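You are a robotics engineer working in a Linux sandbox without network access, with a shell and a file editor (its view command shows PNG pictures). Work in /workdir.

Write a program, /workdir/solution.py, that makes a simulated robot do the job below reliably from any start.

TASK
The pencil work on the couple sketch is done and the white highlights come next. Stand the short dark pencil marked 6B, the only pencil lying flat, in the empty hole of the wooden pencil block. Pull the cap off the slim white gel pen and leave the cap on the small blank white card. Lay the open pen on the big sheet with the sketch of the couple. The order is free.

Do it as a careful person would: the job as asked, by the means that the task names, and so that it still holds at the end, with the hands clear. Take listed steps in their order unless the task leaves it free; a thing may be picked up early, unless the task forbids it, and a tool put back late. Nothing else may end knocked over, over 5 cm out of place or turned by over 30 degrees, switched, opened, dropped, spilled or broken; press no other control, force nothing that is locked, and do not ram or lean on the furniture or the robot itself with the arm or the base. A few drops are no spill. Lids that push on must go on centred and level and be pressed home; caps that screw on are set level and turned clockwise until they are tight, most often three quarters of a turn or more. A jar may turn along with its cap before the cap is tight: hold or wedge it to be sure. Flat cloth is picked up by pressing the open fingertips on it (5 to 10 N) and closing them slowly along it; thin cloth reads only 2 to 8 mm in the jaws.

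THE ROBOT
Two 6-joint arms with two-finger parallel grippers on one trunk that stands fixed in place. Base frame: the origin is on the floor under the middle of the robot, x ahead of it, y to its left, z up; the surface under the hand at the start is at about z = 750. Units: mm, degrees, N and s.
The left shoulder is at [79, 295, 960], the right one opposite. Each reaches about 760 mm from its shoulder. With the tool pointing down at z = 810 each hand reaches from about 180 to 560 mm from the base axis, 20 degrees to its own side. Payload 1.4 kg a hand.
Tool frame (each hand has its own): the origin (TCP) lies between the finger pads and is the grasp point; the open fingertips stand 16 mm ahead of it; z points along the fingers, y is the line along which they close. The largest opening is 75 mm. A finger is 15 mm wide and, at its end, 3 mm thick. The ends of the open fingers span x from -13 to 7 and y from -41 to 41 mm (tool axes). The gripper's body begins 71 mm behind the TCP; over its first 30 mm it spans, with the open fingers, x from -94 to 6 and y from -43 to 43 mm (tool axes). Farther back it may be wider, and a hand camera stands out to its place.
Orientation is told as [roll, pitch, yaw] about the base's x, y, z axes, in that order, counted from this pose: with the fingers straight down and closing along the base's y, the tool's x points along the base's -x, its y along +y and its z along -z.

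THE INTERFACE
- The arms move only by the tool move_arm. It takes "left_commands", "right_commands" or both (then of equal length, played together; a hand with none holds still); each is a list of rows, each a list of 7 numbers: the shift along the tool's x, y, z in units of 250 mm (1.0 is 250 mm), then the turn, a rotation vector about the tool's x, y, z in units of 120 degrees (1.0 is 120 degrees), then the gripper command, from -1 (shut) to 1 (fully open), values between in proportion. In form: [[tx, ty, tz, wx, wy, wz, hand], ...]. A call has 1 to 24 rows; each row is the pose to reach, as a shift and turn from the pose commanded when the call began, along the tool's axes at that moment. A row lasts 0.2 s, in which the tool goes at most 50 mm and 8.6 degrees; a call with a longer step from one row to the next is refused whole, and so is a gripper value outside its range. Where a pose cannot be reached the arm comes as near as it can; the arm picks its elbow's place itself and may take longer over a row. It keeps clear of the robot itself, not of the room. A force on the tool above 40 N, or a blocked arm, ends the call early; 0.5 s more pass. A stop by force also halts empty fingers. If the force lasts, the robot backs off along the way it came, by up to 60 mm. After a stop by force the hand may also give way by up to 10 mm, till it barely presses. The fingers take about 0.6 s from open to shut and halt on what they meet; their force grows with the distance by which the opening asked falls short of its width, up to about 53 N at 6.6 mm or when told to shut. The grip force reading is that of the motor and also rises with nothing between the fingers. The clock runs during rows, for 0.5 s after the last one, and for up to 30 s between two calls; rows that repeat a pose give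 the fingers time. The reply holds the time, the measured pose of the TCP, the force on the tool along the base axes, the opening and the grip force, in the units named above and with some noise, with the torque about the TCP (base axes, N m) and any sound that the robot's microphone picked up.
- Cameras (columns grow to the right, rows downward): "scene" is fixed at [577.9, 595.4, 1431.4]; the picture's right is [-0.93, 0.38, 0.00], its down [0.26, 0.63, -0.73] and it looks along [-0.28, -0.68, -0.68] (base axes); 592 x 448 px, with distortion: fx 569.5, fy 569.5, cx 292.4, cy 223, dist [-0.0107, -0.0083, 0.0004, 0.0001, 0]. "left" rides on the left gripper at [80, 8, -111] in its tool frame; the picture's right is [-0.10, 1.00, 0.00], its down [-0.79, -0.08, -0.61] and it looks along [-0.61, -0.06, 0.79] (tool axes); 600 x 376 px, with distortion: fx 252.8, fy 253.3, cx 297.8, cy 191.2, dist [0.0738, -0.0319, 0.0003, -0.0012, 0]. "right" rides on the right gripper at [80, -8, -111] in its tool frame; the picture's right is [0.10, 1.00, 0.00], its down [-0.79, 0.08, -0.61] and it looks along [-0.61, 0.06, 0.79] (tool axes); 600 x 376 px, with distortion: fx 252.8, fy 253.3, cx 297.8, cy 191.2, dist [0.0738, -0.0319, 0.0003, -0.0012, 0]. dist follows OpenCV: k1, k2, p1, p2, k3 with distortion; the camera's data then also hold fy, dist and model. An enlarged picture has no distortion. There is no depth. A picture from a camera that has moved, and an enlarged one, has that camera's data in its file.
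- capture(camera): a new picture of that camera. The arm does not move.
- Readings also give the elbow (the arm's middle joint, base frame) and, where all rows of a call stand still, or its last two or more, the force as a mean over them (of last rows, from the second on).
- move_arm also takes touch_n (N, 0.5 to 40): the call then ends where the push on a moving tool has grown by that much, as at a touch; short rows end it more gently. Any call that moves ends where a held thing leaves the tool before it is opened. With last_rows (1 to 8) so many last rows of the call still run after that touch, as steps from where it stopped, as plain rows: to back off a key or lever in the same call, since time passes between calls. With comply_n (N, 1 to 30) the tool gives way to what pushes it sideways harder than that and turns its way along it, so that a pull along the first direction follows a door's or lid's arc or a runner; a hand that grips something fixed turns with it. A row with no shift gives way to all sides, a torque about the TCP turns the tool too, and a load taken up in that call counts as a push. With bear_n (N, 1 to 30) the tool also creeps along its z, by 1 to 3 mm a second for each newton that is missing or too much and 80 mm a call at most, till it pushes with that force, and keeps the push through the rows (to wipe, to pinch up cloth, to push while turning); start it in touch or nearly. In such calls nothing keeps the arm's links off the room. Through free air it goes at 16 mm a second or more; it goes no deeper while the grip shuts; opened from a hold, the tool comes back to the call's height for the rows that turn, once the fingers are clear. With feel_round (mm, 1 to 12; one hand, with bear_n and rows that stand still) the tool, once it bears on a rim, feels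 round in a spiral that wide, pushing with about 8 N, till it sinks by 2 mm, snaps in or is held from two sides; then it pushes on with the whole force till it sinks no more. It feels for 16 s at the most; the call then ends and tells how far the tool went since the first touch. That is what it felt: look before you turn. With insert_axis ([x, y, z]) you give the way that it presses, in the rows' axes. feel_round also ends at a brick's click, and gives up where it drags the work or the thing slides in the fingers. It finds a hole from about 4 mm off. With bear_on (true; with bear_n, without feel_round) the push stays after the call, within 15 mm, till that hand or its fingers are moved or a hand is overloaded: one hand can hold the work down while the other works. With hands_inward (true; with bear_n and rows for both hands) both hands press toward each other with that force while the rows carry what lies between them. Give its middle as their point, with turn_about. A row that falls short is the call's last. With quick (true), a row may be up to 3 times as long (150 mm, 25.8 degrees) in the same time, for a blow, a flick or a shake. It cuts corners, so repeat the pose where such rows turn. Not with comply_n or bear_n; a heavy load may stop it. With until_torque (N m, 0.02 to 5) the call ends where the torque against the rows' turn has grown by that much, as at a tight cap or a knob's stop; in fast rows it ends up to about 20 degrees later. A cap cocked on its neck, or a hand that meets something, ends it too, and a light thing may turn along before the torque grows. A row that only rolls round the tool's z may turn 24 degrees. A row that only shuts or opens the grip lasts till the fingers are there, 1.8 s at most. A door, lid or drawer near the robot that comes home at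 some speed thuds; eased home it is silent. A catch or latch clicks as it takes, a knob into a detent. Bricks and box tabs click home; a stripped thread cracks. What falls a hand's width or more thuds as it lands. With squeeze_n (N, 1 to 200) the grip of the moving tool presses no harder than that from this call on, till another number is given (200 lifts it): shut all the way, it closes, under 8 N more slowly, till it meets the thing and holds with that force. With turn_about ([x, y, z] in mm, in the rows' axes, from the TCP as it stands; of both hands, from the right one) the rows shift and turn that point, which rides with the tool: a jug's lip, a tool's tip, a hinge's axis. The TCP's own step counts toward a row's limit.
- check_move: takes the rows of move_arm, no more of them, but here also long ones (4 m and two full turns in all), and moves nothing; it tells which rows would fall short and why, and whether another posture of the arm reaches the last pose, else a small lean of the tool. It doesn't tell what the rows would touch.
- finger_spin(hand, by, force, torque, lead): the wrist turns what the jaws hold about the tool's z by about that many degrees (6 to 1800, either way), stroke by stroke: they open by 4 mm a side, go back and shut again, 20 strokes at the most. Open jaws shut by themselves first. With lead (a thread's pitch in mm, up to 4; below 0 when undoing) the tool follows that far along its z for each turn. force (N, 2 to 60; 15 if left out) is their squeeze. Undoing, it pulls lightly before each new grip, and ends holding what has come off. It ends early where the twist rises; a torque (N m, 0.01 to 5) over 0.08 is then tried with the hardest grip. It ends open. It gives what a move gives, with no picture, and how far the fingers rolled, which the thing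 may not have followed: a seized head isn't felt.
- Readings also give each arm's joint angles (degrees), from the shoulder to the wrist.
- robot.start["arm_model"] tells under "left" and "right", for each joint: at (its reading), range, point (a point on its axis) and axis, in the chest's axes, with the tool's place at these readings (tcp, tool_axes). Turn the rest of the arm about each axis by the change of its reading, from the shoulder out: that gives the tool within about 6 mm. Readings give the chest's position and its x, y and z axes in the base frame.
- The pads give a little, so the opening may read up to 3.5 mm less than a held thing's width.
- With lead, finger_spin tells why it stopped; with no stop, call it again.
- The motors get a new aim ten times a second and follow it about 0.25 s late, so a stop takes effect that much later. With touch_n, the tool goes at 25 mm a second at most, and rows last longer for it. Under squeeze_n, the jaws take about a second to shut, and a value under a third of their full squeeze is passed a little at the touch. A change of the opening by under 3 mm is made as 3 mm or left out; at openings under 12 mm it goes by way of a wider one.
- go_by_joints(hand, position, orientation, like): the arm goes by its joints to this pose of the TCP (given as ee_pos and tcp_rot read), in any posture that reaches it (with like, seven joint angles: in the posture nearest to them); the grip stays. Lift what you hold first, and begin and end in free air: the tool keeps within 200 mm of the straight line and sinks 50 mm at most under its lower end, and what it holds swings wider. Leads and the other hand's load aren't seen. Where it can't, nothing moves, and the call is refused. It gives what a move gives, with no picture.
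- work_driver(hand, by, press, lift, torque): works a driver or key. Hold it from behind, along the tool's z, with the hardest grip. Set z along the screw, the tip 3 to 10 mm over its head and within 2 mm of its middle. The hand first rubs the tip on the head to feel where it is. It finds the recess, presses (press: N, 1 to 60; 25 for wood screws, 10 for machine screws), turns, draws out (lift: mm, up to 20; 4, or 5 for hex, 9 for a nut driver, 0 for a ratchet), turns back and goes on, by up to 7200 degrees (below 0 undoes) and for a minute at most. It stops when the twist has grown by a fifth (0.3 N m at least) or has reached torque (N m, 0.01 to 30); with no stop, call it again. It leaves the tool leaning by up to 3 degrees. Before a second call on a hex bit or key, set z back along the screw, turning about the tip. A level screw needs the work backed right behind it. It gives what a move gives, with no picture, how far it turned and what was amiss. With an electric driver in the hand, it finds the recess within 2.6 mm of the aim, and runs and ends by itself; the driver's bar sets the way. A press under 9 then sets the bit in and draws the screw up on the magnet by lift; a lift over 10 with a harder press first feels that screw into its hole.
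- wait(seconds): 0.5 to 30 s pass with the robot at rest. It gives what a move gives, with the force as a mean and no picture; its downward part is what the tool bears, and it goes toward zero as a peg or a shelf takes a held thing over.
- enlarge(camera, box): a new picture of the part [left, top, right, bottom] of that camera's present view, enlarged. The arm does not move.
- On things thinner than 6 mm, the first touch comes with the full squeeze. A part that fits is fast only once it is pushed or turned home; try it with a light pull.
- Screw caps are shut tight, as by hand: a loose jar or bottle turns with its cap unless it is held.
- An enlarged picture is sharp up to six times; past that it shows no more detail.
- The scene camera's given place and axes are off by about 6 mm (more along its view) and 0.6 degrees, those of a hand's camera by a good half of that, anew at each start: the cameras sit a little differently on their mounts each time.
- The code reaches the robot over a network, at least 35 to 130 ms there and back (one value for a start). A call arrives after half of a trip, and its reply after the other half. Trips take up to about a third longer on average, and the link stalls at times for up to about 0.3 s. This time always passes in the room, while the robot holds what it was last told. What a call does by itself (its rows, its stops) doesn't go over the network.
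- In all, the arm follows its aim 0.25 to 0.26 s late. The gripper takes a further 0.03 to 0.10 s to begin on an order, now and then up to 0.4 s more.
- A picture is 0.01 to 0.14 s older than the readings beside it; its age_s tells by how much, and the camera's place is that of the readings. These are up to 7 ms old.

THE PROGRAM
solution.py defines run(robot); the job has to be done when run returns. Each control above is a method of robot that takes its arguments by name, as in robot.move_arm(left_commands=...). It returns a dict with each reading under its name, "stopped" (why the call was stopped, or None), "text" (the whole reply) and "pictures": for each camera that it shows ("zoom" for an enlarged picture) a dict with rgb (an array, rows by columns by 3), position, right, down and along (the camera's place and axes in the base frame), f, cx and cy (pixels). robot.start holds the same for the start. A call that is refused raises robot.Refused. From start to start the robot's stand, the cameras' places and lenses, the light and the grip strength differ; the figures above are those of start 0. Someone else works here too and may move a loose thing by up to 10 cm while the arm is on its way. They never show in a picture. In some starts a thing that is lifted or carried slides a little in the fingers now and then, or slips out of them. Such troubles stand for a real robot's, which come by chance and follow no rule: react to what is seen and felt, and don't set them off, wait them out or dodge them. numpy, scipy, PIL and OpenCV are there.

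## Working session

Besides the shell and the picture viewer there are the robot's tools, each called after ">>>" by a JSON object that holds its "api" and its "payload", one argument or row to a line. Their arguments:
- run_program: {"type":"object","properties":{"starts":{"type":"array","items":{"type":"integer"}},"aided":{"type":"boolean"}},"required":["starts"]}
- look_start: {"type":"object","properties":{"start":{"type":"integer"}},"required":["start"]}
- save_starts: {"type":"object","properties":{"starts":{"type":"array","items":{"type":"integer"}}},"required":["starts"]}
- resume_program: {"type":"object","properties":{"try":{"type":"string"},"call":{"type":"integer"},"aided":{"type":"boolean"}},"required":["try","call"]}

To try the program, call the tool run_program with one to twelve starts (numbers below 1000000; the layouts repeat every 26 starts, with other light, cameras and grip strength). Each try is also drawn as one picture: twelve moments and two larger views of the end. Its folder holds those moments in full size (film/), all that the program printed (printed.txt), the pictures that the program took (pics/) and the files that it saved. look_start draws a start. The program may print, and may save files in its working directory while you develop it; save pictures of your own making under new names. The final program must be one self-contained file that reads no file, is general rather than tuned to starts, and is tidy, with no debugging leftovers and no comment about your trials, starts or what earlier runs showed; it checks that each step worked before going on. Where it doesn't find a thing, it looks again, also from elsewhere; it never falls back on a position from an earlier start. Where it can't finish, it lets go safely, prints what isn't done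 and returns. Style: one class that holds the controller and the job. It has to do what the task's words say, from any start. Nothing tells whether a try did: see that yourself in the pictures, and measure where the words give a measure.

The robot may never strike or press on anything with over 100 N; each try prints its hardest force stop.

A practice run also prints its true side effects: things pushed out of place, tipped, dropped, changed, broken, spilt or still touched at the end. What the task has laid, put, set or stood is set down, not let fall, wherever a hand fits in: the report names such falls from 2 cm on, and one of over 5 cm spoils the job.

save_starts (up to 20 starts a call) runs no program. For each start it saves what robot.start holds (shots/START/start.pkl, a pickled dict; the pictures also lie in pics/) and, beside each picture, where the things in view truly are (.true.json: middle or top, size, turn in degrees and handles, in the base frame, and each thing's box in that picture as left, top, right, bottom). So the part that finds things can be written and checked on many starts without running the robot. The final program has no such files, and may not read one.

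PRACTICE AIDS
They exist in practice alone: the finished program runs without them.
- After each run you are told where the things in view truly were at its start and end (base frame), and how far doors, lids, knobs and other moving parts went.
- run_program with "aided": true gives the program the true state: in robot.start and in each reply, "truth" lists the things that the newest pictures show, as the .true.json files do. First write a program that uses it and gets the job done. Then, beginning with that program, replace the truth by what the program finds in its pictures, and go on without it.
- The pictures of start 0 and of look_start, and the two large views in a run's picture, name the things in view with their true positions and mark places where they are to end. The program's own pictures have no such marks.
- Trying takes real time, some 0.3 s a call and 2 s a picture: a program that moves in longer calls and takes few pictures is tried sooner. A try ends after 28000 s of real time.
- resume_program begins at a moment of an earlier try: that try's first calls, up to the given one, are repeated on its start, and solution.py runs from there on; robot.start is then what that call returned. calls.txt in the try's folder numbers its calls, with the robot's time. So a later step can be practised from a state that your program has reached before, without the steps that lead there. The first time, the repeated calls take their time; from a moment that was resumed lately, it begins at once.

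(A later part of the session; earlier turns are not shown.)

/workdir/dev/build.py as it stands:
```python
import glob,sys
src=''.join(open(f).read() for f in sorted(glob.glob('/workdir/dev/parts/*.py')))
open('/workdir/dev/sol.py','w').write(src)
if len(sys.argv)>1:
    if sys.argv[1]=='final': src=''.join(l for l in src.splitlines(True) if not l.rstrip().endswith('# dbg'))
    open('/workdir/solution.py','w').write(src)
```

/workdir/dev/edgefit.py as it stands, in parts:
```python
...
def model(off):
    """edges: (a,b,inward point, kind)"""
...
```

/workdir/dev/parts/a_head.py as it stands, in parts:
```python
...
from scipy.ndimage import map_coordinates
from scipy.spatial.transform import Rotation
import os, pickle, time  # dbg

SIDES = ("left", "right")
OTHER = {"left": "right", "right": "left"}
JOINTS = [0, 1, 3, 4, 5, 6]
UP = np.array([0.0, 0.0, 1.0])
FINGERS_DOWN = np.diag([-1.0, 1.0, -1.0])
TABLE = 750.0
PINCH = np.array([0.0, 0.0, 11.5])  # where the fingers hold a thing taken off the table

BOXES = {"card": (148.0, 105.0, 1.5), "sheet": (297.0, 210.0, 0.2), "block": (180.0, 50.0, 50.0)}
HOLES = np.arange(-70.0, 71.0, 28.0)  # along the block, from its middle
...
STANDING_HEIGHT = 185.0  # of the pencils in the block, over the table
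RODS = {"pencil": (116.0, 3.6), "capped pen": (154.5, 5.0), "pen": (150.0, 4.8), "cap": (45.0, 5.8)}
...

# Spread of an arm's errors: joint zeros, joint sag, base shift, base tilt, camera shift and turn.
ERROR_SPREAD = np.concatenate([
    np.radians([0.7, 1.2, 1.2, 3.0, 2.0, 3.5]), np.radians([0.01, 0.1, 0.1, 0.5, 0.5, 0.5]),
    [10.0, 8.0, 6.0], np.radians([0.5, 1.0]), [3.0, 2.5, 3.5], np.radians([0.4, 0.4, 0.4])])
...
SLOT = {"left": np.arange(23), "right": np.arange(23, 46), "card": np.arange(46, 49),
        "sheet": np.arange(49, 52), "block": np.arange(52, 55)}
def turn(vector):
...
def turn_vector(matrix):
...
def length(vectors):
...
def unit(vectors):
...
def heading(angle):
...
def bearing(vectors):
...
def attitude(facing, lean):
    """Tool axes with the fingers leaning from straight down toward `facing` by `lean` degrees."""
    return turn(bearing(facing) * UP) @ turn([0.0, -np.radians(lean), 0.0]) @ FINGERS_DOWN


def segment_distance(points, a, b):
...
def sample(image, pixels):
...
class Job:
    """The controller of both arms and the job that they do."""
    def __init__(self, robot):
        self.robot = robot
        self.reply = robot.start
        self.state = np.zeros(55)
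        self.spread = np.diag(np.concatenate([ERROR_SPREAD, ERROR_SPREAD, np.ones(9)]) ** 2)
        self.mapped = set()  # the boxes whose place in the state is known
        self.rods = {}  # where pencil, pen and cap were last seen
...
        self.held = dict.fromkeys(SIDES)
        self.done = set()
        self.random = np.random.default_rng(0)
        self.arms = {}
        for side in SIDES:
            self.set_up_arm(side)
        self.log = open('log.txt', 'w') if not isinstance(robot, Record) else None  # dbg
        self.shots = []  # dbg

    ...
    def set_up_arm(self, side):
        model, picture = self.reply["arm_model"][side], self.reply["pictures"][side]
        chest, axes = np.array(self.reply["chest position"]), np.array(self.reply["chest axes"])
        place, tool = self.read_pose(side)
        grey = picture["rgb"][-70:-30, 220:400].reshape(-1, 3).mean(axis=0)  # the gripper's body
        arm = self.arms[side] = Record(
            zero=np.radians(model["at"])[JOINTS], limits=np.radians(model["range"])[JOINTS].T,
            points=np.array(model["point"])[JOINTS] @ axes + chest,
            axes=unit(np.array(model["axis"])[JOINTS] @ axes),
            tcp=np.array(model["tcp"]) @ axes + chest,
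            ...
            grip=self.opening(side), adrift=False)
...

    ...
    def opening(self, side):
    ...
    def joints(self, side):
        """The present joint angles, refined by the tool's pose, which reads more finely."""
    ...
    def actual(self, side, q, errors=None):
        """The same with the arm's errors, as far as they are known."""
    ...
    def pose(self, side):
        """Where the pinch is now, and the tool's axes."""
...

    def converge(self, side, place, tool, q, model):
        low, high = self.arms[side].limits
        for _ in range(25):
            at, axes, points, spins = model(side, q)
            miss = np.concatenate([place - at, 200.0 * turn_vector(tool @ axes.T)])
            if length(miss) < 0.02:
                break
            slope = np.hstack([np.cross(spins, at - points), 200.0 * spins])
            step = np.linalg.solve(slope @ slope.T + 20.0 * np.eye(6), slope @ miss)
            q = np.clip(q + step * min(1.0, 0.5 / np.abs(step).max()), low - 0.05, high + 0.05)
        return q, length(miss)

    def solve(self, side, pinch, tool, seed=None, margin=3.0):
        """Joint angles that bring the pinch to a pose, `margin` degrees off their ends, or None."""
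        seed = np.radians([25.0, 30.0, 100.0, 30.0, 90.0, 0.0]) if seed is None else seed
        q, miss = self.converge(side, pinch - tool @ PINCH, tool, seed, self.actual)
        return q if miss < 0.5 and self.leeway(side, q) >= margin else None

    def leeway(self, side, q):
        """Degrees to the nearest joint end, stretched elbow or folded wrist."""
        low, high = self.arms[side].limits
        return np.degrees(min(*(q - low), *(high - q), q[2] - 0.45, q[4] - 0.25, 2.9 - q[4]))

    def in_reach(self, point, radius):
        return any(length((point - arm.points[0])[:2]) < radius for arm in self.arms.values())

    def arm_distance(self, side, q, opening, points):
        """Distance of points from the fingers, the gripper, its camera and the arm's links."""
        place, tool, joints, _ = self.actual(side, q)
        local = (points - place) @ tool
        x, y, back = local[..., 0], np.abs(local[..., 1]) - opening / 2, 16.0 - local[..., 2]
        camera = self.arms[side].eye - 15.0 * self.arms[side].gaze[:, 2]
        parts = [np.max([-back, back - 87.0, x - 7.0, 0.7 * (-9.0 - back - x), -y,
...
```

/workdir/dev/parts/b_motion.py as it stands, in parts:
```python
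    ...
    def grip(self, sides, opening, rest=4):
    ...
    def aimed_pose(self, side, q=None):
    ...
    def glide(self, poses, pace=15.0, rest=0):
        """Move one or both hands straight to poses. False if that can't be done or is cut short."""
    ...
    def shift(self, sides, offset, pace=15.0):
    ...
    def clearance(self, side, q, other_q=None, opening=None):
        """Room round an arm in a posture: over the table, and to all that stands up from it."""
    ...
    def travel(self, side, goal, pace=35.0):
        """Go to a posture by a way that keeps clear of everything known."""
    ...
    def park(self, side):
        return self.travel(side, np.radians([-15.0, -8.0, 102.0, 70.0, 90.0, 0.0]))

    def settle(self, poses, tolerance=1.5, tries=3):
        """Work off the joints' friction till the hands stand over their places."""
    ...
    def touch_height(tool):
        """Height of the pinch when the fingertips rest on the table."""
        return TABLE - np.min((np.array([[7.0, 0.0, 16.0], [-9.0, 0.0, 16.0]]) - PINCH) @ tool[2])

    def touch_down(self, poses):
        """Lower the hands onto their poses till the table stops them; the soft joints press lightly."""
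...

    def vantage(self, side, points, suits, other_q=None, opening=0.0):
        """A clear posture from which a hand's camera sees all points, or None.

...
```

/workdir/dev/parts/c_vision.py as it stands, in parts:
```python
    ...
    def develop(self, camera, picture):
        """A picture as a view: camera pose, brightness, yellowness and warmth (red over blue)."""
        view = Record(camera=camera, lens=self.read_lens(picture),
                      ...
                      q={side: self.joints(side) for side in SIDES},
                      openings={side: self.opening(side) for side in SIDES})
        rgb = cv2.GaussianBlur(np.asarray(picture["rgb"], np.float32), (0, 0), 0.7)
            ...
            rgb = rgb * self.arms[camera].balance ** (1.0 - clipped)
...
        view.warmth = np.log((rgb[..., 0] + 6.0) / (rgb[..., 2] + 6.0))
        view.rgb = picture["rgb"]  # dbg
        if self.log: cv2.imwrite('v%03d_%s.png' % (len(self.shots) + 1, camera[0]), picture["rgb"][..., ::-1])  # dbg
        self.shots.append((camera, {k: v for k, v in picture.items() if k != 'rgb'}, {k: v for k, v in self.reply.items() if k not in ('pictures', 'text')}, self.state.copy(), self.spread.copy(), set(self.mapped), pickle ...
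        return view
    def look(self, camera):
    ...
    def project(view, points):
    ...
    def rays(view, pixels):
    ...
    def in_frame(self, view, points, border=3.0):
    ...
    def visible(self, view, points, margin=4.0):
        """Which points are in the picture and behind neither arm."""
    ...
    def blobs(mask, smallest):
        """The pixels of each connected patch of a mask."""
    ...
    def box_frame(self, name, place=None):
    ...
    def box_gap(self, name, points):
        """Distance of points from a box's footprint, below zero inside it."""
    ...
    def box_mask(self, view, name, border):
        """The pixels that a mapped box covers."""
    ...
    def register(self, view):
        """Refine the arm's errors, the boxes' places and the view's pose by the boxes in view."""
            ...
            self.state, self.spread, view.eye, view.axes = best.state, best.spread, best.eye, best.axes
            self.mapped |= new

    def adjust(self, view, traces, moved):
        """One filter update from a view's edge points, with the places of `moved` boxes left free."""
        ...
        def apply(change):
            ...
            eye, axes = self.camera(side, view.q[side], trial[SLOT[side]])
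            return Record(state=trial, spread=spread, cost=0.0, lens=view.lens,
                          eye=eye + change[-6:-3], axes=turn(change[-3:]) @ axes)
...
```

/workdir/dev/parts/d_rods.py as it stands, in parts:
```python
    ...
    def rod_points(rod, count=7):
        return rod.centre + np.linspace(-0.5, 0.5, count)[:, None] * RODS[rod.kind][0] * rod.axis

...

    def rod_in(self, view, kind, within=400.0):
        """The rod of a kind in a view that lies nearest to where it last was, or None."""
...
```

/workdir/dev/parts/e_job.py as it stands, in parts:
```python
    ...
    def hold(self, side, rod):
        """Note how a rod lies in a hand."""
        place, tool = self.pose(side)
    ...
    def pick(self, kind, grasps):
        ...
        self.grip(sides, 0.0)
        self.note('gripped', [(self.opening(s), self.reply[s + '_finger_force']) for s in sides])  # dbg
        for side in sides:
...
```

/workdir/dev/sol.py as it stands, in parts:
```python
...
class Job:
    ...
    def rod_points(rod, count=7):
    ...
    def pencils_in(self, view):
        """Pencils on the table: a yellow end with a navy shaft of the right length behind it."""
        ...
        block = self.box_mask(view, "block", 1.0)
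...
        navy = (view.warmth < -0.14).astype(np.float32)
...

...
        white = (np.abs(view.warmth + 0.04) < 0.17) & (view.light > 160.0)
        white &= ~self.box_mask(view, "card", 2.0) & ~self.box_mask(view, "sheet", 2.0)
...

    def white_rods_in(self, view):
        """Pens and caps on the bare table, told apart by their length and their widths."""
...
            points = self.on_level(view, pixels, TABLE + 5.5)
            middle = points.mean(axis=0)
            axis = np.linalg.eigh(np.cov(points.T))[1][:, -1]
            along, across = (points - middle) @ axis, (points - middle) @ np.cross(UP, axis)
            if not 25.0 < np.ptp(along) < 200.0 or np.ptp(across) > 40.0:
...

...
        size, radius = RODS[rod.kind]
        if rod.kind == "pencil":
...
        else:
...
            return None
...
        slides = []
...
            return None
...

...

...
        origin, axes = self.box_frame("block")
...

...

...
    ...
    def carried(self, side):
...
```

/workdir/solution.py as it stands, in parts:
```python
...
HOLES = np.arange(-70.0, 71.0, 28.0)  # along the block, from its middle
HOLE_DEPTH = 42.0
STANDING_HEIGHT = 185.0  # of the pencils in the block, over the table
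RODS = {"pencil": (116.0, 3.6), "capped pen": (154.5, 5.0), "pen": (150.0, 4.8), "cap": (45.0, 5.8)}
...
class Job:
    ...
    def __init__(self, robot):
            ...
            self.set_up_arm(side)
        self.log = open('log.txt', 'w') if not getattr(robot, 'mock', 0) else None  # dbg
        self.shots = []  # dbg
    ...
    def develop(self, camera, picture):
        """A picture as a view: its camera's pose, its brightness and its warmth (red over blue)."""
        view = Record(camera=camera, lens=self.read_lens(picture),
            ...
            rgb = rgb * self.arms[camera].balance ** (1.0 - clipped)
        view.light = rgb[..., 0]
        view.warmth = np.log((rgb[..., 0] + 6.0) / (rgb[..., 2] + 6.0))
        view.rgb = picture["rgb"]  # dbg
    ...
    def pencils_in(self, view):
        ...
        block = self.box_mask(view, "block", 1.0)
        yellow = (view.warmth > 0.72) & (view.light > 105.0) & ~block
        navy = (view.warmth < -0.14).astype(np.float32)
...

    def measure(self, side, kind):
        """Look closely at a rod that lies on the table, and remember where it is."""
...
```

View /tmp/w.png

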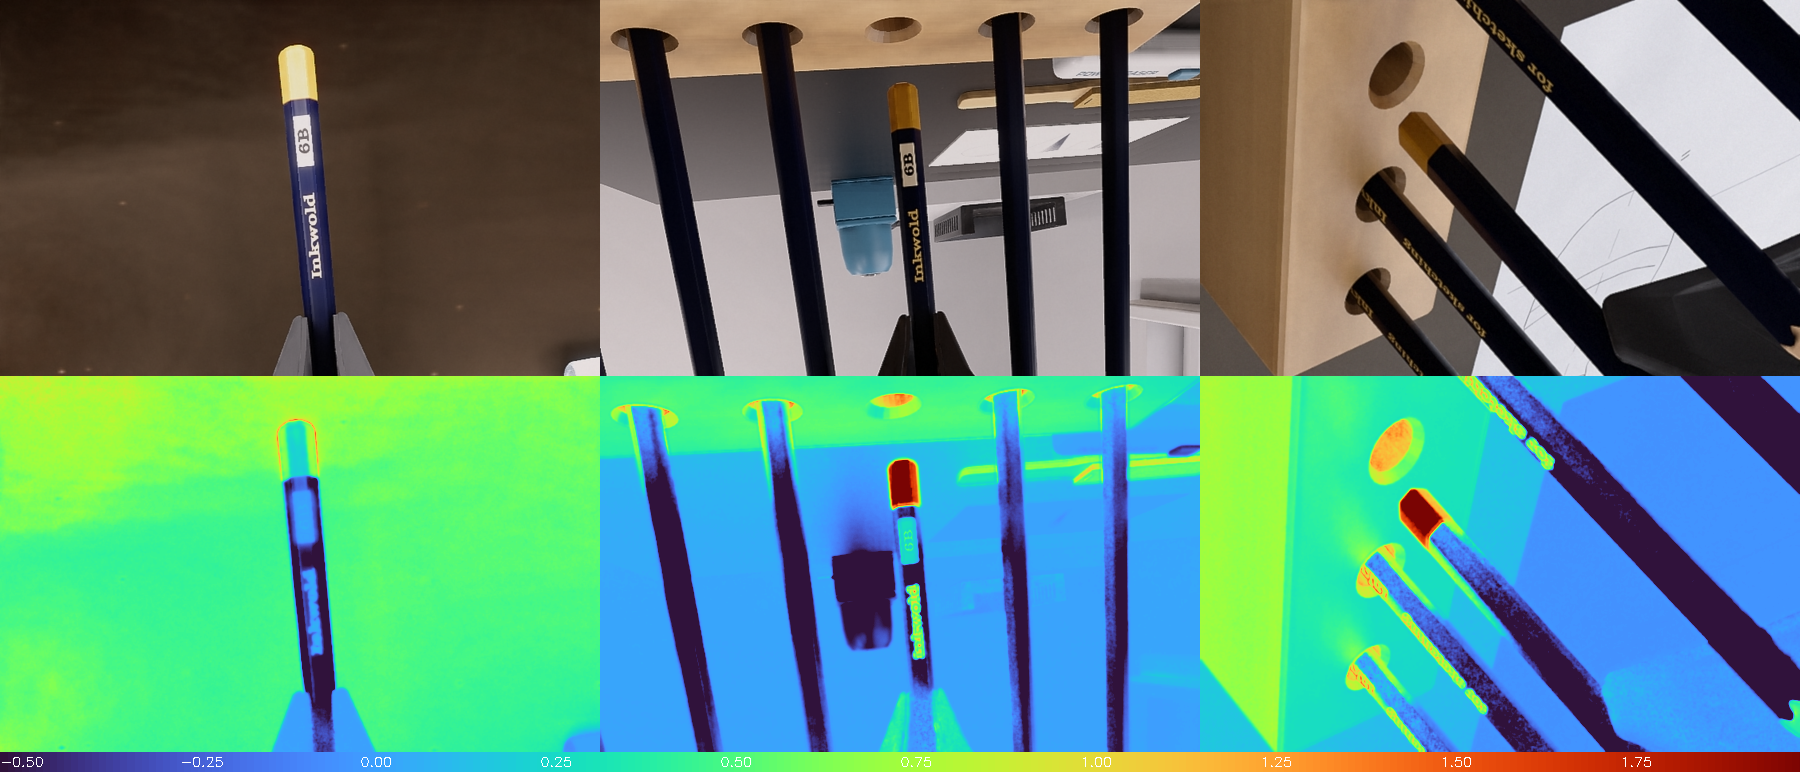

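```bash
cd /workdir/dev; python3 - <<'E'
import re
p='parts/a_head.py'; s=open(p).read()
s=s.replace("if not getattr(robot, 'mock', 0) else None","if not isinstance(robot, Record) else None")
open(p,'w').write(s)
p='parts/c_vision.py'; s=open(p).read()
s=s.replace("""        view.light = rgb[..., 0]
""","""        view.light, view.yellow = rgb[..., 0], rgb[..., 1] - rgb[..., 2]
""").replace('''its camera's pose, its brightness and its warmth (red over blue)."""''','''camera pose, brightness, yellowness and warmth (red over blue)."""''')
open(p,'w').write(s)
p='parts/d_rods.py'; s=open(p).read()
s=s[:s.index("    def measure(self")]
s=s.replace("yellow = (view.warmth > 0.72) & (view.light > 105.0) & ~block","yellow = ((view.warmth > 0.72) & (view.light > 105.0) | (view.yellow > 55.0)) & ~block")
s+='''    def refit(self, view, rod):
        """A lying rod's place, refined by the part of it that a view shows. None if it is gone."""
        size, radius = RODS[rod.kind]
        if rod.kind == "pencil":
            mask, ends = view.warmth < -0.14, np.array(PAINTED) - size / 2
        else:
            mask, ends = self.white_mask(view), np.array([-0.5, 0.5]) * size
        along, across = np.arange(ends[0] - 30.0, ends[1] + 30.0), np.arange(-18.0, 18.1, 0.5)
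        aside, line = np.cross(UP, rod.axis), rod.centre + along[:, None] * rod.axis
        seen = self.visible(view, line, 1.0)
        patch = sample(mask, self.project(view, line[:, None] + across[:, None] * aside)) > 0.5
        cells = max(self.blobs(patch & seen[:, None], 150), key=len, default=None)
        if cells is None:
            return None
        rows = np.unique(cells[:, 1])
        middles = [across[cells[cells[:, 1] == row, 0]][[0, -1]].mean() for row in rows]
        slant, offset = np.polyfit(along[rows], middles, 1) if len(rows) > 60 else (0.0, np.median(middles))
        slides = []
        for end, row, way in ((0, rows[0], -1), (1, rows[-1], 1)):
            if seen[np.clip(row + 3 * way, 0, len(seen) - 1)] and (end or rod.kind != "cap"):
                overhang = 0.8 * radius * abs((line[row] - view.eye) @ rod.axis) / (view.eye[2] - rod.centre[2])
                slides.append((overhang, along[row] - way * overhang - ends[end]))
        slide = min(slides, default=(0.0, 0.0))[1]
        expected = np.sum(seen & (along > ends[0] + slide) & (along < ends[1] + slide))
        self.note('  refit', view.camera, rod.kind, 'slide', slide, 'off', offset, 'slant', slant, len(rows), expected, np.array(slides))  # dbg
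        if abs(slide) > 15.0 or abs(offset) > 11.0 or abs(slant) > 0.14 or len(rows) < 0.6 * expected:
            return None
        return Record(kind=rod.kind, centre=rod.centre + slide * rod.axis + offset * aside,
                      axis=unit(rod.axis + slant * aside))

    # ---------------------------------------------------------------- the holes and the upright pencil

    def holes(self):
        origin, axes = self.box_frame("block")
        return origin + HOLES[:, None] * axes[:, 0] + BOXES["block"][2] * UP

    def hole(self):
        return self.holes()[self.emptiness.argmax()]

    def vacancies(self, view):
        """For each hole 1 if it shows empty, -1 if a dark shaft shows over it, 0 if it is hidden."""
        points = self.holes()[:, None] + np.arange(2.0, 12.0, 2.0)[:, None] * UP
        pixels = self.project(view, points)
        wood = np.median(sample(view.light, self.project(view, (self.holes()[1:] + self.holes()[:-1]) / 2)))
        dark = (sample(view.light, pixels) < 0.4 * wood) & (sample(view.warmth, pixels) < 0.6)
        seen = self.visible(view, points.reshape(-1, 3)).reshape(dark.shape).all(axis=1)
        return seen * (1.0 * (dark.mean(axis=1) < 0.1) - (dark.mean(axis=1) > 0.7))

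    def sight_butt(self, view, pencil, reach):
        """The ray to the middle of the upright pencil's yellow end, or None."""
        expected = pencil.centre + (PAINTED[0] - RODS["pencil"][0]) / 2 * pencil.axis
        scale = view.lens.focal[0] / ((expected - view.eye) @ view.axes[:, 2])
        found = []
        for pixels in self.blobs((view.warmth > 1.05) & (view.yellow > 22.0), 30.0 * scale ** 2):
            ray = self.rays(view, pixels.mean(axis=0))
            miss = length(np.cross(expected - view.eye, ray))
            if miss < reach and len(pixels) < 115.0 * scale ** 2:
                found.append((np.median(sample(view.warmth, pixels)) - miss / 60.0, *ray))
                self.note('  butt', view.camera, 'area', len(pixels) / scale ** 2, 'miss', miss, 'score', found[-1][0])  # dbg
        return np.array(max(found)[1:]) if found else None

    def sight_shaft(self, view, butt, axis, hinge):
        """The direction of the dark shaft from the yellow end; it can only have turned about `hinge`."""
        angles = np.radians(np.arange(-25.0, 25.1, 0.5))
        axes = turn(angles[:, None] * hinge) @ axis
        across = unit(np.cross(axis, butt - view.eye)) * np.array([[-5.5], [-2.5], [0.0], [2.5], [5.5]])
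        points = butt + axes[:, None, None] * np.arange(8.0, 44.0)[:, None, None] + across
        light = np.log(np.clip(sample(view.light, self.project(view, points)), 15.0, 80.0))
        score = light.mean(axis=1) @ np.array([0.5, -0.4, -0.2, -0.4, 0.5]) - 0.5 * np.abs(angles)
        self.note('  shaft', view.camera, np.degrees(angles[score.argmax()]), score.max(), score[50])  # dbg
        return axes[score.argmax()] if score.max() > 0.6 else axis

    def align_on_hole(self, view, pencil):
        """Shift a view's camera so that the empty hole shows exactly where the map has it."""
        steps = np.arange(-15.0, 15.1, 0.25)
        grid = np.stack([*np.meshgrid(steps, steps), np.zeros((len(steps),) * 2)], axis=-1)
        points, reach = self.hole() + grid, length(grid[24:-24, 24:-24])
        pixels, ends = self.project(view, points), self.project(view, self.rod_points(pencil)[[0, 3]])
        scale = view.lens.focal[0] / ((self.hole() - view.eye) @ view.axes[:, 2])
        usable = np.float32(self.in_frame(view, points) & (segment_distance(pixels, *ends) > 5.0 * scale))
        if usable.mean() < 0.5:
            return False
        warmth = sample(view.warmth, pixels)
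        warmer = np.float32(np.clip((warmth - np.median(warmth[usable > 0]) - 0.05) / 0.15, 0.0, 1.0))
        disc, ring = (cv2.matchTemplate(warmer * usable, np.float32(shape), cv2.TM_CCORR)
                      / (cv2.matchTemplate(usable, np.float32(shape), cv2.TM_CCORR) + 50.0)
                      for shape in (reach < HOLE_RIM, (reach >= HOLE_RIM) & (reach < 9.0)))
        score = disc - ring
        offset = grid[36:-36, 36:-36].reshape(-1, 3)[score.argmax()]
        self.note('  hole', view.camera, offset, score.max(), usable.mean())  # dbg
        if score.max() < 0.55 or np.abs(offset).max() > 5.9:
            return False
        view.eye = view.eye - offset
        return True

'''
s=s.replace('''    def white_rods_in(self, view):
        """Pens and caps on the bare table, told apart by their length and their widths."""
        white = (np.abs(view.warmth + 0.04) < 0.17) & (view.light > 160.0)
        white &= ~self.box_mask(view, "card", 2.0) & ~self.box_mask(view, "sheet", 2.0)
        white = cv2.morphologyEx(white.astype(np.uint8), cv2.MORPH_OPEN, np.ones((2, 2)))
        for pixels in self.blobs(white, 40):
''','''    def white_mask(self, view):
        white = (np.abs(view.warmth + 0.04) < 0.17) & (view.light > 160.0)
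        white &= ~self.box_mask(view, "card", 2.0) & ~self.box_mask(view, "sheet", 2.0)
        return cv2.morphologyEx(white.astype(np.uint8), cv2.MORPH_OPEN, np.ones((2, 2)))

    def white_rods_in(self, view):
        """Pens and caps on the bare table, told apart by their length and their widths."""
        for pixels in self.blobs(self.white_mask(view), 40):
''')
open(p,'w').write(s)
p='parts/a_head.py'; s=open(p).read()
s=s.replace("HOLE_DEPTH = 42.0\n","HOLE_DEPTH, HOLE_RIM = 42.0, 6.3\n")
s=s.replace('''"cap": (45.0, 5.8)}
''','''"cap": (45.0, 5.8)}
PAINTED = (11.0, 102.0)  # the pencil's navy part, from its yellow end
''')
s=s.replace("""        self.held = dict.fromkeys(SIDES)
""","""        self.emptiness = np.zeros(len(HOLES))  # votes for the empty hole
        self.held = dict.fromkeys(SIDES)
""")
open(p,'w').write(s)
E
python3 build.py
cat > replay.py <<'E'
"""load(run) -> job, get(n): view number n (1-based) with the job's state as it was"""
import pickle,glob,sys,os,cv2,numpy as np
sys.path.insert(0,'/workdir/dev')
from sol import *
def load(run):
    d=glob.glob('/workdir/runs/'+run+'*')[0] if not os.path.isdir('/workdir/runs/'+run) else '/workdir/runs/'+run
    shots,start=pickle.load(open(d+'/shots.pkl','rb'))
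    job=Job(Record(start=start))
    files=sorted(glob.glob(d+'/v[0-9]*.png'))
    if not files: files=[f for f in sorted(glob.glob(d+'/pics/*.png')) if not f.endswith('000_scene.png')]
    def get(n,reg=True):
        cam,pic,reply,state,spread,mapped,extra=shots[n-1]
        zoom=pic['f']>(262 if cam!='scene' else 1e9) or not np.any(pic.get('dist',[0]))
        base=get(n-1) if zoom else None
        job.reply=reply; job.state=state.copy(); job.spread=spread.copy(); job.mapped=set(mapped)
        ex=pickle.loads(extra); job.rods,job.held=ex[:2]
        if len(ex)>2: job.emptiness=ex[2]
        v=job.develop(cam,dict(pic,rgb=cv2.imread(files[n-1])[...,::-1].copy()))
        job.shots=[0]*n
        if zoom: v.eye,v.axes=base.eye,base.axes
        elif cam!='scene' and reg:
            note=job.note; job.note=lambda *a:None; job.register(v); job.note=note
        return v
    job.nshots=len(shots); job.cams=[s[0] for s in shots]
    return job,get
E
cat > /tmp/t.py <<'E'
import sys; sys.path.insert(0,'/workdir/dev')
from replay import *
np.set_printoptions(precision=1,suppress=True)
job,get=load('006_start4')
for n in range(2,13):
    v=get(n); vac=job.vacancies(v); job.emptiness+=vac; print(n,vac)
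for n in (10,11,12):
    v=get(n); print([ (r.centre) for r in job.pencils_in(v)]); job.refit(v,job.rods['pencil'])
for n in (29,30):
    v=get(n); job.refit(v,job.rods['capped pen'])
for n in (18,20,22,24,26,28):
    v=get(n); c=job.carried('left'); r=job.sight_butt(v,c,25)
    if r is not None:
        e=c.centre-52.5*c.axis; b=v.eye+r*((e-v.eye)@r); c.centre=c.centre+b-e
        job.sight_shaft(v,b,c.axis,job.pose('left')[1][:,1]); job.align_on_hole(v,c)
E
python3 /tmp/t.py
```

```text
2 [1. 1. 1. 1. 0. 1.]
3 [ 0.  0.  0.  0.  0. -1.]
4 [ 0.  0. -0.  1. -1. -1.]
5 [0. 0. 0. 1. 1. 1.]
6 [1. 1. 1. 1. 1. 1.]
7 [1. 1. 1. 1. 0. 1.]
8 [ 0.  0.  0.  0.  0. -0.]
9 [1. 1. 1. 1. 1. 0.]
10 [-1. -1. -1.  1. -0.  0.]
11 [0. 0. 0. 0. 0. 0.]
12 [ 0. -0. -1.  1.  0.  0.]
[array([269.8,   5.3, 753.6])]
22 #10   refit left pencil slide 12.29 off 1.15 slant 0.01 76 91 [[ 0.3 12.3]
 [ 0.7 -4.7]]
[array([270.3,   5.6, 753.6])]
22 #11   refit left pencil slide 1.46 off 0.17 slant 0.00 90 91 [[ 0.5  1.5]
 [ 0.7 -1.7]]
[array([269.7,   5.7, 753.6])]
24 #12   refit left pencil slide 0.56 off 0.04 slant -0.01 88 91 [[ 0.6  0.6]
 [ 0.9 -4.9]]
62 #29   refit left capped pen slide 132.35 off -14.75 slant 0.00 58 52 [[  6.4 132.4]
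 [  8.   20.5]]
62 #30   refit left capped pen slide 110.93 off -3.73 slant -0.09 80 74 [[  5.9 110.9]
 [  8.2  21.3]]
39 #20   butt right area 66.78 miss 18.70 score 1.51
39 #20   shaft right 7.50 0.08 -0.01
39 #20   hole right [1.8 4.5 0. ] 0.00 0.87
```

```bash
cd /workdir/dev; python3 - <<'E'
import glob,shutil
fs=[f for f in sorted(glob.glob('/workdir/runs/006_start4/pics/*.png')) if not any(f.endswith('%03d_scene.png'%k) for k in (0,39,45,51,58,74,81,92))]
for i,f in enumerate(fs): shutil.copy(f,'/workdir/runs/006_start4/v%03d_x.png'%(i+1))
print(len(fs))
E
cat >> /tmp/t.py <<'E'
np.set_printoptions(precision=2,suppress=True,linewidth=200)
for n in range(2,13):
    v=get(n); P=job.holes()[:,None]+np.arange(3,16.,3)[:,None]*UP; px=job.project(v,P)
    print(n,sample(v.light,px).mean(1).round(),sample(v.warmth,px).mean(1),sample(v.warmth,px).max(1),job.visible(v,job.holes())*1)
E
python3 /tmp/t.py | tail -n +18
```

```text
36
[array([269.7,   5.7, 753.6])]
24 #12   refit left pencil slide 0.56 off 0.04 slant -0.01 88 91 [[ 0.6  0.6]
 [ 0.9 -4.9]]
62 #29   refit left capped pen slide 7.80 off 2.30 slant 0.00 164 155 [[2.8 7.8]
 [7.5 6. ]]
62 #30   refit left capped pen slide -0.98 off -0.35 slant -0.00 168 154 [[ 7.5 -1. ]]
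39 #18   butt left area 73.62 miss 1.27 score 1.76
39 #18   shaft left 0.00 1.20 1.20
39 #18   hole left [0.8 1.5 0. ] 0.66 1.00
42 #22   butt left area 74.21 miss 2.12 score 2.01
42 #22   shaft left 0.00 1.25 1.25
42 #24   butt right area 34.54 miss 20.54 score 0.81
42 #24   butt right area 60.60 miss 4.67 score 1.93
42 #24   shaft right -0.50 1.64 1.62
42 #24   hole right [0.8 0.  0. ] 0.84 0.94
44 #26   butt left area 75.42 miss 1.83 score 2.02
44 #26   shaft left 0.00 1.25 1.25
44 #26   hole left [0.2 1.2 0. ] 0.65 0.96
44 #28   butt right area 59.82 miss 4.70 score 1.99
44 #28   shaft right -0.50 1.59 1.57
44 #28   hole right [0.5 0.  0. ] 0.85 0.82
2 [ 97.  87.  73. 158.  48.  42.] [0.64 0.65 0.68 0.65 0.57 0.64] [0.66 0.68 0.69 0.98 0.65 0.7 ] [1 1 1 1 1 1]
3 [ 10. 120. 148. 211. 107.  11.] [0.69 0.79 0.58 0.37 0.69 0.28] [0.75 0.81 0.6  0.37 0.97 0.38] [0 0 0 0 0 1]
4 [156. 222.  12. 188.   9.  12.] [ 0.63  0.41 -0.1   0.49 -0.07  0.08] [0.7  0.46 0.22 0.64 0.02 0.19] [0 0 1 1 1 1]
5 [ 20.  20.  66. 108.  40.  30.] [0.67 0.68 0.64 0.84 0.65 0.72] [0.71 0.79 0.75 1.24 0.68 0.75] [0 0 0 1 1 1]
6 [ 16.  19.  21. 163.  26.  31.] [0.75 0.75 0.85 0.52 0.84 0.8 ] [0.81 0.83 0.89 0.79 0.9  0.88] [1 1 1 1 1 1]
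7 [ 95.  76.  64. 145.  44.  34.] [0.75 0.77 0.67 0.77 0.59 0.9 ] [0.76 0.79 0.71 1.   0.63 0.94] [1 1 1 1 1 1]
8 [233. 233. 233. 233. 206.  33.] [0.39 0.39 0.39 0.39 0.42 0.38] [0.39 0.39 0.39 0.39 0.44 0.66] [0 0 0 0 0 0]
9 [119. 107.  94.  89.  52.  42.] [0.67 0.69 0.64 0.65 0.64 0.3 ] [0.71 0.72 0.68 0.73 0.65 0.35] [1 1 1 1 1 1]
10 [ 70.  69.  69. 233.  65.  65.] [0.45 0.45 0.47 0.23 0.49 0.59] [0.5  0.5  0.55 0.59 0.51 0.69] [1 1 1 1 0 0]
11 [223. 226. 226. 226. 226. 226.] [0.34 0.15 0.1  0.1  0.1  0.1 ] [0.35 0.16 0.1  0.1  0.1  0.1 ] [0 0 0 0 0 0]
12 [ 73.  77.  51. 201. 219. 218.] [0.78 0.44 0.39 0.18 0.12 0.09] [0.88 0.53 0.51 0.45 0.14 0.1 ] [0 1 1 1 0 0]
```

```bash
cd /workdir/dev; python3 - <<'E'
def sub(p,a,b,end=None):
    s=open(p).read()
    assert a in s,(p,a)
    if end is None: s=s.replace(a,b)
    else:
        i=s.index(a); j=s.index(end,i); s=s[:i]+b+s[j:]
    open(p,'w').write(s)
open('edit.py','w').write('''import os
os.chdir('/workdir/dev/parts')
A,B,C,D,E,F='a_head.py b_motion.py c_vision.py d_rods.py e_plan.py f_job.py'.split()
def sub(p,a,b,end=None):
    s=open(p).read()
    assert a in s,(p,a)
    if end is None:
        assert s.count(a)==1,(p,a,s.count(a))
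        s=s.replace(a,b)
    else:
        i=s.index(a); j=s.index(end,i+1); s=s[:i]+b+s[j:]
    open(p,'w').write(s)
''')
A='parts/a_head.py';B='parts/b_motion.py';C='parts/c_vision.py';D='parts/d_rods.py'
sub(A,"    def converge(self",'''    def converge(self, side, place, tool, q, model):
        """Joint angles for one or many poses by damped Newton steps, and what they miss by."""
        low, high = self.arms[side].limits
        q = np.broadcast_to(q, place.shape[:-1] + (6,))
        for _ in range(25):
            at, axes, points, spins = model(side, q)
            miss = np.concatenate([place - at, 200.0 * turn_vector(tool @ axes.swapaxes(-1, -2))], -1)
            if length(miss).max() < 0.02:
                break
            slope = np.concatenate([np.cross(spins, at[..., None, :] - points), 200.0 * spins], -1)
            step = np.linalg.solve(slope @ slope.swapaxes(-1, -2) + 20.0 * np.eye(6), slope @ miss[..., None])
            step = step[..., 0] / np.maximum(1.0, 2.0 * np.abs(step).max(axis=-2))
            q = np.clip(q + step, low - 0.05, high + 0.05)
        return q, length(miss)

    def solve(self, side, pinch, tool, seed=MIDWAY, margin=2.0):
        """Joint angles that bring the pinch to a pose, `margin` degrees off their ends, or None."""
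        q, miss = self.converge(side, pinch - tool @ PINCH, tool, seed, self.actual)
        return q if miss < 0.5 and self.leeway(side, q) >= margin else None

    def leeway(self, side, q):
        """Degrees to the nearest joint end, stretched elbow or folded wrist."""
        low, high = self.arms[side].limits
        return np.degrees(np.min([np.minimum(q - low, high - q).min(axis=-1),
                                  q[..., 2] - 0.45, q[..., 4] - 0.25, 2.9 - q[..., 4]], axis=0))

    def comfort(self, side, pinch, tool):
        """The leeway in one or many poses, 0 where they are out of reach."""
        q, miss = self.converge(side, pinch - tool @ PINCH, tool, MIDWAY, self.actual)
        return np.where(miss < 0.5, np.maximum(self.leeway(side, q), 0.0), 0.0)

''',"    def in_reach(")
sub(A,"    return turn(bearing(facing) * UP) @","    return turn(bearing(facing)[..., None] * UP) @")
sub(A,'''off the table
''','''off the table
HOVER = 55.0
MIDWAY = np.radians([25.0, 30.0, 100.0, 30.0, 90.0, 0.0])
PARKED = np.radians([-15.0, -8.0, 102.0, 70.0, 90.0, 0.0])
''')
sub(A,'''

# Spread of an arm's errors''','''
CELLS = np.array(list(product(np.arange(160.0, 620.0, 12.0), np.arange(-460.0, 560.0, 12.0), [TABLE])))

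# Spread of an arm's errors''')
sub(A,'''        self.held = dict''','''        self.bare = np.zeros(len(CELLS), bool)  # the cells of the table on which nothing else lies
        self.held = dict''')
sub(A,"from scipy.spatial.transform","from scipy.spatial import cKDTree\nfrom scipy.spatial.transform")
sub(B,'''        return self.travel(side, np.radians([-15.0, -8.0, 102.0, 70.0, 90.0, 0.0]))''','''        return np.allclose(self.arms[side].aim, PARKED) or self.travel(side, PARKED)''')
sub(B,'''        return TABLE - np.min((np.array([[7.0, 0.0, 16.0], [-9.0, 0.0, 16.0]]) - PINCH) @ tool[2])''','''        corners = np.array([[7.0, 0.0, 16.0], [-9.0, 0.0, 16.0]]) - PINCH
        return TABLE - np.min(tool[..., 2, :] @ corners.T, axis=-1)''')
sub(B,'''    def vantage(self''','''    def learn_touch(self, side):
        """Refine an arm's errors by the fact that its fingertips rest on the table."""
        q, slot = self.joints(side), SLOT[side]
        trials = self.state[slot] + np.vstack([np.zeros(len(slot)), np.diag(1e-3 * ERROR_SPREAD)])
        gaps = np.array([(place + tool @ PINCH)[2] - self.touch_height(tool)
                         for place, tool, *_ in (self.actual(side, q, errors) for errors in trials)])
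        slope = (gaps[1:] - gaps[0]) / (1e-3 * ERROR_SPREAD)
        linked = self.spread[:, slot] @ slope
        variance = linked[slot] @ slope + 1.5
        self.note('touch', side, gaps[0], 'sigma', np.sqrt(variance))  # dbg
        if gaps[0] ** 2 < 12.0 * variance:
            self.state = self.state - linked * gaps[0] / variance
            self.spread = self.spread - np.outer(linked, linked) / variance

    def vantage(self''')
sub(C,'''openings={side: self.opening(side) for side in SIDES})''','''openings={side: self.opening(side) for side in SIDES}, boxes=set())''')
sub(C,"pickle.dumps((self.rods, self.held))","pickle.dumps((self.rods, self.held, self.emptiness, self.bare))")
sub(C,'''            self.mapped |= new
''','''            self.mapped |= new
            view.boxes = best.boxes
''')
sub(C,"cost=0.0, lens=view.lens,","cost=0.0, lens=view.lens, boxes=set(traces),")
sub(D,"    def rod_in(self",'''    def rods_in(self, view, kinds):
        """The rods of some kinds that a view shows on the table within reach."""
        found = self.pencils_in(view) if "pencil" in kinds else self.white_rods_in(view)
        return [rod for rod in found if rod.kind in kinds and self.in_reach(rod.centre, 560.0)
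                and (rod.kind != "cap" or self.bare[length(CELLS - rod.centre) < 20.0].sum() > 4)]

''',"    def refit(")
sub(D,'''        return rod.centre + np.linspace(-0.5, 0.5, count)[:, None] * RODS[rod.kind][0] * rod.axis''','''        return rod.centre + np.multiply.outer(np.linspace(-0.5, 0.5, count), RODS[rod.kind][0] * rod.axis)''')
sub(D,'''        cells = max(self.blobs(patch & seen''','''        patch = cv2.morphologyEx(patch.astype(np.uint8), cv2.MORPH_CLOSE, np.ones((15, 1)))
        cells = max(self.blobs(patch & seen''')
sub(D,"    def vacancies(self",'''    def vacancies(self, view):
        """For each hole, above 0 if it shows empty, below 0 if a dark shaft shows over it."""
        holes = self.holes()
        points = holes[:, None] + np.arange(3.0, 16.0, 3.0)[:, None] * UP
        wood = sample(view.light, self.project(view, (holes[1:] + holes[:-1]) / 2)).max()
        seen = self.visible(view, points.reshape(-1, 3)).reshape(len(holes), -1).all(axis=1)
        return seen * (sample(view.light, self.project(view, points)).mean(axis=1) / wood - 0.45)

''',"    def sight_butt(")
E
sed -i 's/if len(ex)>2: job.emptiness=ex\[2\]/if len(ex)>2: job.emptiness,job.bare=ex[2:4]/' replay.py
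mv parts/e_job.py old_e_job.txt
cat > parts/e_plan.py <<'E'
    # ---------------------------------------------------------------- looking for things

    def tour(self):
        """Views of the whole table from several postures of both arms."""
        for x, y, yaw, lean in ((330, 300, 0, 0), (420, 230, 20, 15), (330, 150, 50, 15), (330, 160, -25, 5)):
            for side, way in zip(SIDES, (1, -1)):
                tool = attitude(heading(np.radians(-way * yaw)), lean)
                q = self.solve(side, np.array([x, way * y, TABLE + 255.0]), tool)
                if q is not None and not self.held[side] and self.travel(side, q):
                    yield self.look(side)

    def search(self, centre):
        """Views of a place from above, then of the whole table."""
        sides = sorted((side for side in SIDES if not self.held[side]),
                       key=lambda side: length(centre - self.arms[side].points[0]))
        for side, height in product(sides, (250.0, 340.0, 300.0)):
            if OTHER[side] in sides:
                self.park(OTHER[side])
            q = self.vantage(side, centre + 50.0 * np.array([[0, 0, 0], *heading(np.arange(6.0))]),
                             lambda eye: 2.0 - length(eye - height * UP) / 150.0)
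            self.arms[side].grip = 0.0
            if q is not None and self.travel(side, q):
                yield self.look(side)
        yield from self.tour()

    def survey(self):
        """Map the boxes, the empty hole, the rods and the bare table."""
        views = [self.develop(side, self.robot.start["pictures"][side]) for side in SIDES]
        for view in views:
            self.register(view)
        for side in SIDES:
            self.shift([side], max(TABLE + 240.0 - self.aimed_pose(side)[0][2], 0.0) * UP, 30.0)
            self.arms[side].grip = 0.0
        sightings = []
        for view in chain(self.tour(), views):
            sightings += self.rods_in(view, ["pencil"]) + self.rods_in(view, ["capped pen"])
            even = cv2.morphologyEx(view.light, cv2.MORPH_GRADIENT, np.ones((7, 7))) < 25.0
            plain = sample(even & (view.light < 165.0), self.project(view, CELLS)) > 0.9
            if not any(view is first for first in views):
                self.bare |= plain & self.visible(view, CELLS, 10.0)
                self.emptiness += self.vacancies(view) if "block" in view.boxes else 0.0
        for rod in sorted(sightings, key=lambda rod: sum(self.agree(rod, other) for other in sightings)):
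            self.rods[rod.kind] = rod
        for rod in self.rods.values():
            self.bare |= segment_distance(CELLS, *self.rod_points(rod, 2)) < 22.0
        self.note('map', {n: self.state[SLOT[n]] * (1, 1, 57.3) for n in self.mapped}, {k: r.centre for k, r in self.rods.items()}, self.emptiness, self.bare.mean())  # dbg

    @staticmethod
    def agree(rod, other):
        return (rod.kind == other.kind and length(rod.centre - other.centre) < 20.0
                and (rod.axis @ other.axis > 0.9 or rod.kind == "cap"))

    def locate(self, *kinds):
        """Find a rod on the table. It counts once two sightings agree."""
        sightings = [self.rods[kind] for kind in kinds if kind in self.rods]
        last = sightings[0].centre if sightings else CELLS.mean(axis=0)
        for view in self.search(np.array([last[0], last[1], TABLE])):
            found = sorted(self.rods_in(view, kinds), key=lambda rod: length(rod.centre - last))
            for rod in found:
                if any(self.agree(rod, other) for other in sightings):
                    self.note('located', rod.kind, rod.centre, np.degrees(bearing(rod.axis)))  # dbg
                    self.rods[rod.kind] = rod
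                    return rod
            sightings += found
        self.note('NOT FOUND', kinds)  # dbg
        return None

    def locate_box(self, name):
        """A view that shows a box, which puts it on the map afresh, or None."""
        centre = self.box_frame(name)[0] if name in self.mapped else CELLS.mean(axis=0)
        return next((view for view in self.search(centre) if name in view.boxes), None)

    # ---------------------------------------------------------------- planning
    # A grasp names a hand, the place along the rod, the way that the hand faces along it, its lean
    # and its opening. An option is a tuple of grasps made together. Spots are many rods in one record.

    def grasp_pose(self, rod, grasp):
        tool = attitude(grasp.way * rod.axis, grasp.lean)
        place = (rod.centre + grasp.along * rod.axis) * (1, 1, 0)
        return place + self.touch_height(tool)[..., None] * UP, tool

    def hover(self, rod, grasp, height=HOVER):
        place, tool = self.grasp_pose(rod, grasp)
        return self.solve(grasp.side, place + height * UP, tool)

    def ease(self, rod, option):
        """The least joint leeway on the way down to an option's grasps."""
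        return np.min([self.comfort(grasp.side, place + height * UP, tool) for grasp in option
                       for place, tool in [self.grasp_pose(rod, grasp)] for height in (-15.0, HOVER)], axis=0)

    def feasible(self, rod, option):
        """Whether the hands reach an option's grasps and have room there."""
        if self.ease(rod, option) < 3.5:
            return False
        qs = {side: PARKED for side in SIDES} | {grasp.side: self.hover(rod, grasp, 0.0) for grasp in option}
        others = [self.rod_points(other, 25) for other in self.lying(rod.kind)]
        return all(q is not None for q in qs.values()) and all(
            self.clearance(grasp.side, qs[grasp.side], qs[OTHER[grasp.side]], grasp.opening)[1] > 4.0
            and all(self.arm_distance(grasp.side, qs[grasp.side], grasp.opening, points).min() > 7.0
                    for points in others) for grasp in option)

    def lying(self, but):
        """The rods that lie on the table, but for one kind."""
        away = {but, *self.done, *(rod.kind for rod in self.held.values() if rod)}
        return [rod for kind, rod in self.rods.items() if kind not in away]

    @staticmethod
    def plain_options(kind):
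        along = {"cap": 8.0}.get(kind, 0.0)
        return [(Record(side=side, along=along, way=way, lean=lean, opening=opening),) for opening, lean, side, way
                in product((36.0, 22.0), (10.0, 35.0, -15.0, 50.0), SIDES, (-1, 1))]

    @staticmethod
    def spots(kind, centres):
        axes = heading(np.radians(np.arange(0.0, 360.0, 15.0)))
        centres = np.array(centres) * (1, 1, 0) + (TABLE + RODS[kind][1]) * UP
        return Record(kind=kind, centre=np.repeat(centres, len(axes), axis=0), axis=np.tile(axes, (len(centres), 1)))

    @staticmethod
    def some(spots, index):
        return Record(kind=spots.kind, centre=spots.centre[index], axis=spots.axis[index])

    def spot_on(self, name, kind, grasp):
        """The best spot for a rod on the card or the sheet, well inside its edges, or None."""
        origin, axes = self.box_frame(name)
        shares = np.linspace(-0.25, 0.25, 5)
        spots = self.spots(kind, origin + (np.array(list(product(shares, shares, [0]))) * BOXES[name]) @ axes.T)
        spots = self.some(spots, self.box_gap(name, self.rod_points(spots)).max(axis=0) < -20.0)
        ease = self.ease(spots, (grasp,))
        order = np.argsort(length(spots.centre - origin) / 4.0 - np.minimum(ease, 12.0) - 0.05 * ease)
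        candidates = (self.some(spots, i) for i in order[ease[order] > 5.0][:40])
        return next((spot for spot in candidates if self.feasible(spot, (grasp,))), None)

    def spot_aside(self, rod, grasp, options):
        """A spot on the bare table where a grasp can lay a rod and one of some options can take it."""
        spots = self.spots(rod.kind, CELLS[::11][length((CELLS[::11] - rod.centre)[:, :2]) < 330.0])
        points = self.rod_points(spots)
        taken = np.vstack([CELLS[~self.bare], *(self.rod_points(other) for other in self.lying(rod.kind))])
        room = np.min([cKDTree(taken).query(points)[0], points[..., 0] - CELLS[:, 0].min(),
                       *(self.box_gap(name, points) - BOXES[name][2] / 2 for name in self.mapped)], axis=(0, 1))
        roomiest = np.argsort(length(spots.centre - rod.centre) / 20.0 - np.minimum(room, 60.0))[:500]
        spots, room = self.some(spots, roomiest), room[roomiest]
        ease = np.minimum(self.ease(spots, (grasp,)), np.max([self.ease(spots, o) for o in options[:6]], axis=0))
        order = np.argsort(length(spots.centre - rod.centre) / 40.0 - spots.axis @ rod.axis
                           - np.minimum(ease, 15.0) - np.minimum(room, 60.0) / 5.0)
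        candidates = (self.some(spots, i) for i in order[(ease[order] > 6.0) & (room[order] > 20.0)][:20])
        return next((spot for spot in candidates if self.feasible(spot, (grasp,))
                     and any(self.feasible(spot, option) for option in options)), None)

    # ---------------------------------------------------------------- picking and laying

    def hold(self, grasp, rod):
        """Note how a rod lies in a hand."""
        place, tool = self.pose(grasp.side)
        self.held[grasp.side] = Record(kind=rod.kind, centre=(rod.centre - place) @ tool,
                                       axis=rod.axis @ tool, grasp=grasp)

    def carried(self, side):
        place, tool = self.pose(side)
        rod = self.held[side]
        return Record(kind=rod.kind, centre=place + tool @ rod.centre, axis=tool @ rod.axis)

    def holds(self, side):
        """Whether a hand still has its rod, going by the opening of its jaws."""
        if self.held[side]:
            self.rods[self.held[side].kind] = self.carried(side)
            if self.opening(side) < 2.0:
                self.note('LOST', side, self.held[side].kind)  # dbg
                self.held[side] = None
        return self.held[side] is not None

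    def let_go(self, sides):
        """Open the hands on the table and lift them off."""
        self.grip(sides, max(self.opening(side) for side in sides) + 14.0)
        self.held.update(dict.fromkeys(sides))
        self.shift(sides, (HOVER + 10.0) * UP)

    def pick(self, rod, option):
        """Take a rod off the table, looking at it twice on the way down."""
        sides = [grasp.side for grasp in option]
        seen = dict.fromkeys(sides, rod)
        for side in sorted(SIDES, key=lambda side: side == sides[0])[:-1]:
            self.park(side)
        for grasp in option:
            self.arms[grasp.side].grip = grasp.opening
            q = self.hover(rod, grasp)
            if q is None or not self.travel(grasp.side, q):
                return False
        for last in (False, True):
            seen = {side: self.refit(self.look(side), seen[side]) for side in sides}
            if not all(seen.values()):
                self.shift(sides, 40.0 * last * UP)
                return False
            poses = {grasp.side: self.grasp_pose(seen[grasp.side], grasp) for grasp in option}
            if not last:
                self.glide({side: (place + 18.0 * UP, tool) for side, (place, tool) in poses.items()})
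            self.settle(poses)
        if self.touch_down(poses):
            for grasp in option:
                self.hold(grasp, seen[grasp.side])
            self.grip(sides, 0.0)
            self.note('gripped', [(self.opening(s), self.reply[s + '_finger_force'], self.held[s].centre) for s in sides])  # dbg
            if all(4.0 < self.opening(side) < 15.0 for side in sides):
                for grasp in option:
                    self.learn_touch(grasp.side)
                    self.centre_in_jaws(grasp, rod.kind)
                return self.shift(sides, 35.0 * UP, 8.0) and all([self.holds(side) for side in sides])
        self.let_go(sides)
        return False

    def centre_in_jaws(self, grasp, kind):
        """The shut jaws have drawn the rod to their middle, while it still lies on the table."""
        place, tool = self.pose(grasp.side)
        held = self.held[grasp.side]
        axis = grasp.way * unit(np.cross(tool[:, 1], UP))
        centre = (place + (held.centre @ held.axis) * axis) * (1, 1, 0) + (TABLE + RODS[kind][1]) * UP
        self.hold(grasp, Record(kind=kind, centre=centre, axis=axis))

    def lay(self, side, spot, name=None):
        """Set the held rod down on a spot, which is on the box `name` if that is given."""
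        grasp = self.held[side].grasp
        q = self.hover(spot, grasp, 30.0)
        if not self.held[OTHER[side]]:
            self.park(OTHER[side])
        if q is None or not self.travel(side, q, 25.0) or not self.holds(side):
            return False
        if name and not self.paper_under(self.look(side), spot, name):
            return False
        if not self.touch_down({side: self.grasp_pose(spot, grasp)}):
            return False
        self.holds(side)
        self.let_go([side])
        return True

    def paper_under(self, view, spot, name):
        """Whether the card or the sheet still lies all round a spot."""
        points = (self.rod_points(spot, 5)[:, None] + 18.0 * heading(np.arange(0.0, 6.2, 0.7))).reshape(-1, 3)
        points = points * (1, 1, 0) + TABLE * UP
        pixels = self.project(view, points[self.visible(view, points)])
        white = (sample(view.light, pixels) > 130.0) & (np.abs(sample(view.warmth, pixels)) < 0.2)
        self.note('paper', name, white.sum(), len(white), self.box_gap(name, self.rod_points(spot)).max())  # dbg
        return np.sum(~white) <= 0.1 * len(white) and self.box_gap(name, self.rod_points(spot)).max() < -12.0

    def set_aside(self, side, options=None):
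        """Lay the held rod on the bare table, where one of some options can take it up again."""
        grasp = self.held[side].grasp
        spot = self.spot_aside(self.carried(side), grasp, options or [(grasp,)])
        self.note('set aside', side, spot)  # dbg
        return spot is not None and self.lay(side, spot)

    def take(self, rod, options):
        """Pick a rod up by the first feasible option, moving it to a handier spot if there is none."""
        for _ in range(2):
            if rod is None or not options:
                break
            option = next((option for option in options if self.feasible(rod, option)), None)
            self.note('take', rod.kind, option)  # dbg
            if option:
                return option if self.pick(rod, option) else None
            option = next((option for option in self.plain_options(rod.kind) if self.feasible(rod, option)
                           and self.spot_aside(rod, option[0], options)), None)
            self.note('relay', option)  # dbg
            if not (option and self.pick(rod, option) and self.set_aside(option[0].side, options)):
                break
            rod = self.locate(rod.kind)
        return None

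E
```

```text
(no output)
```

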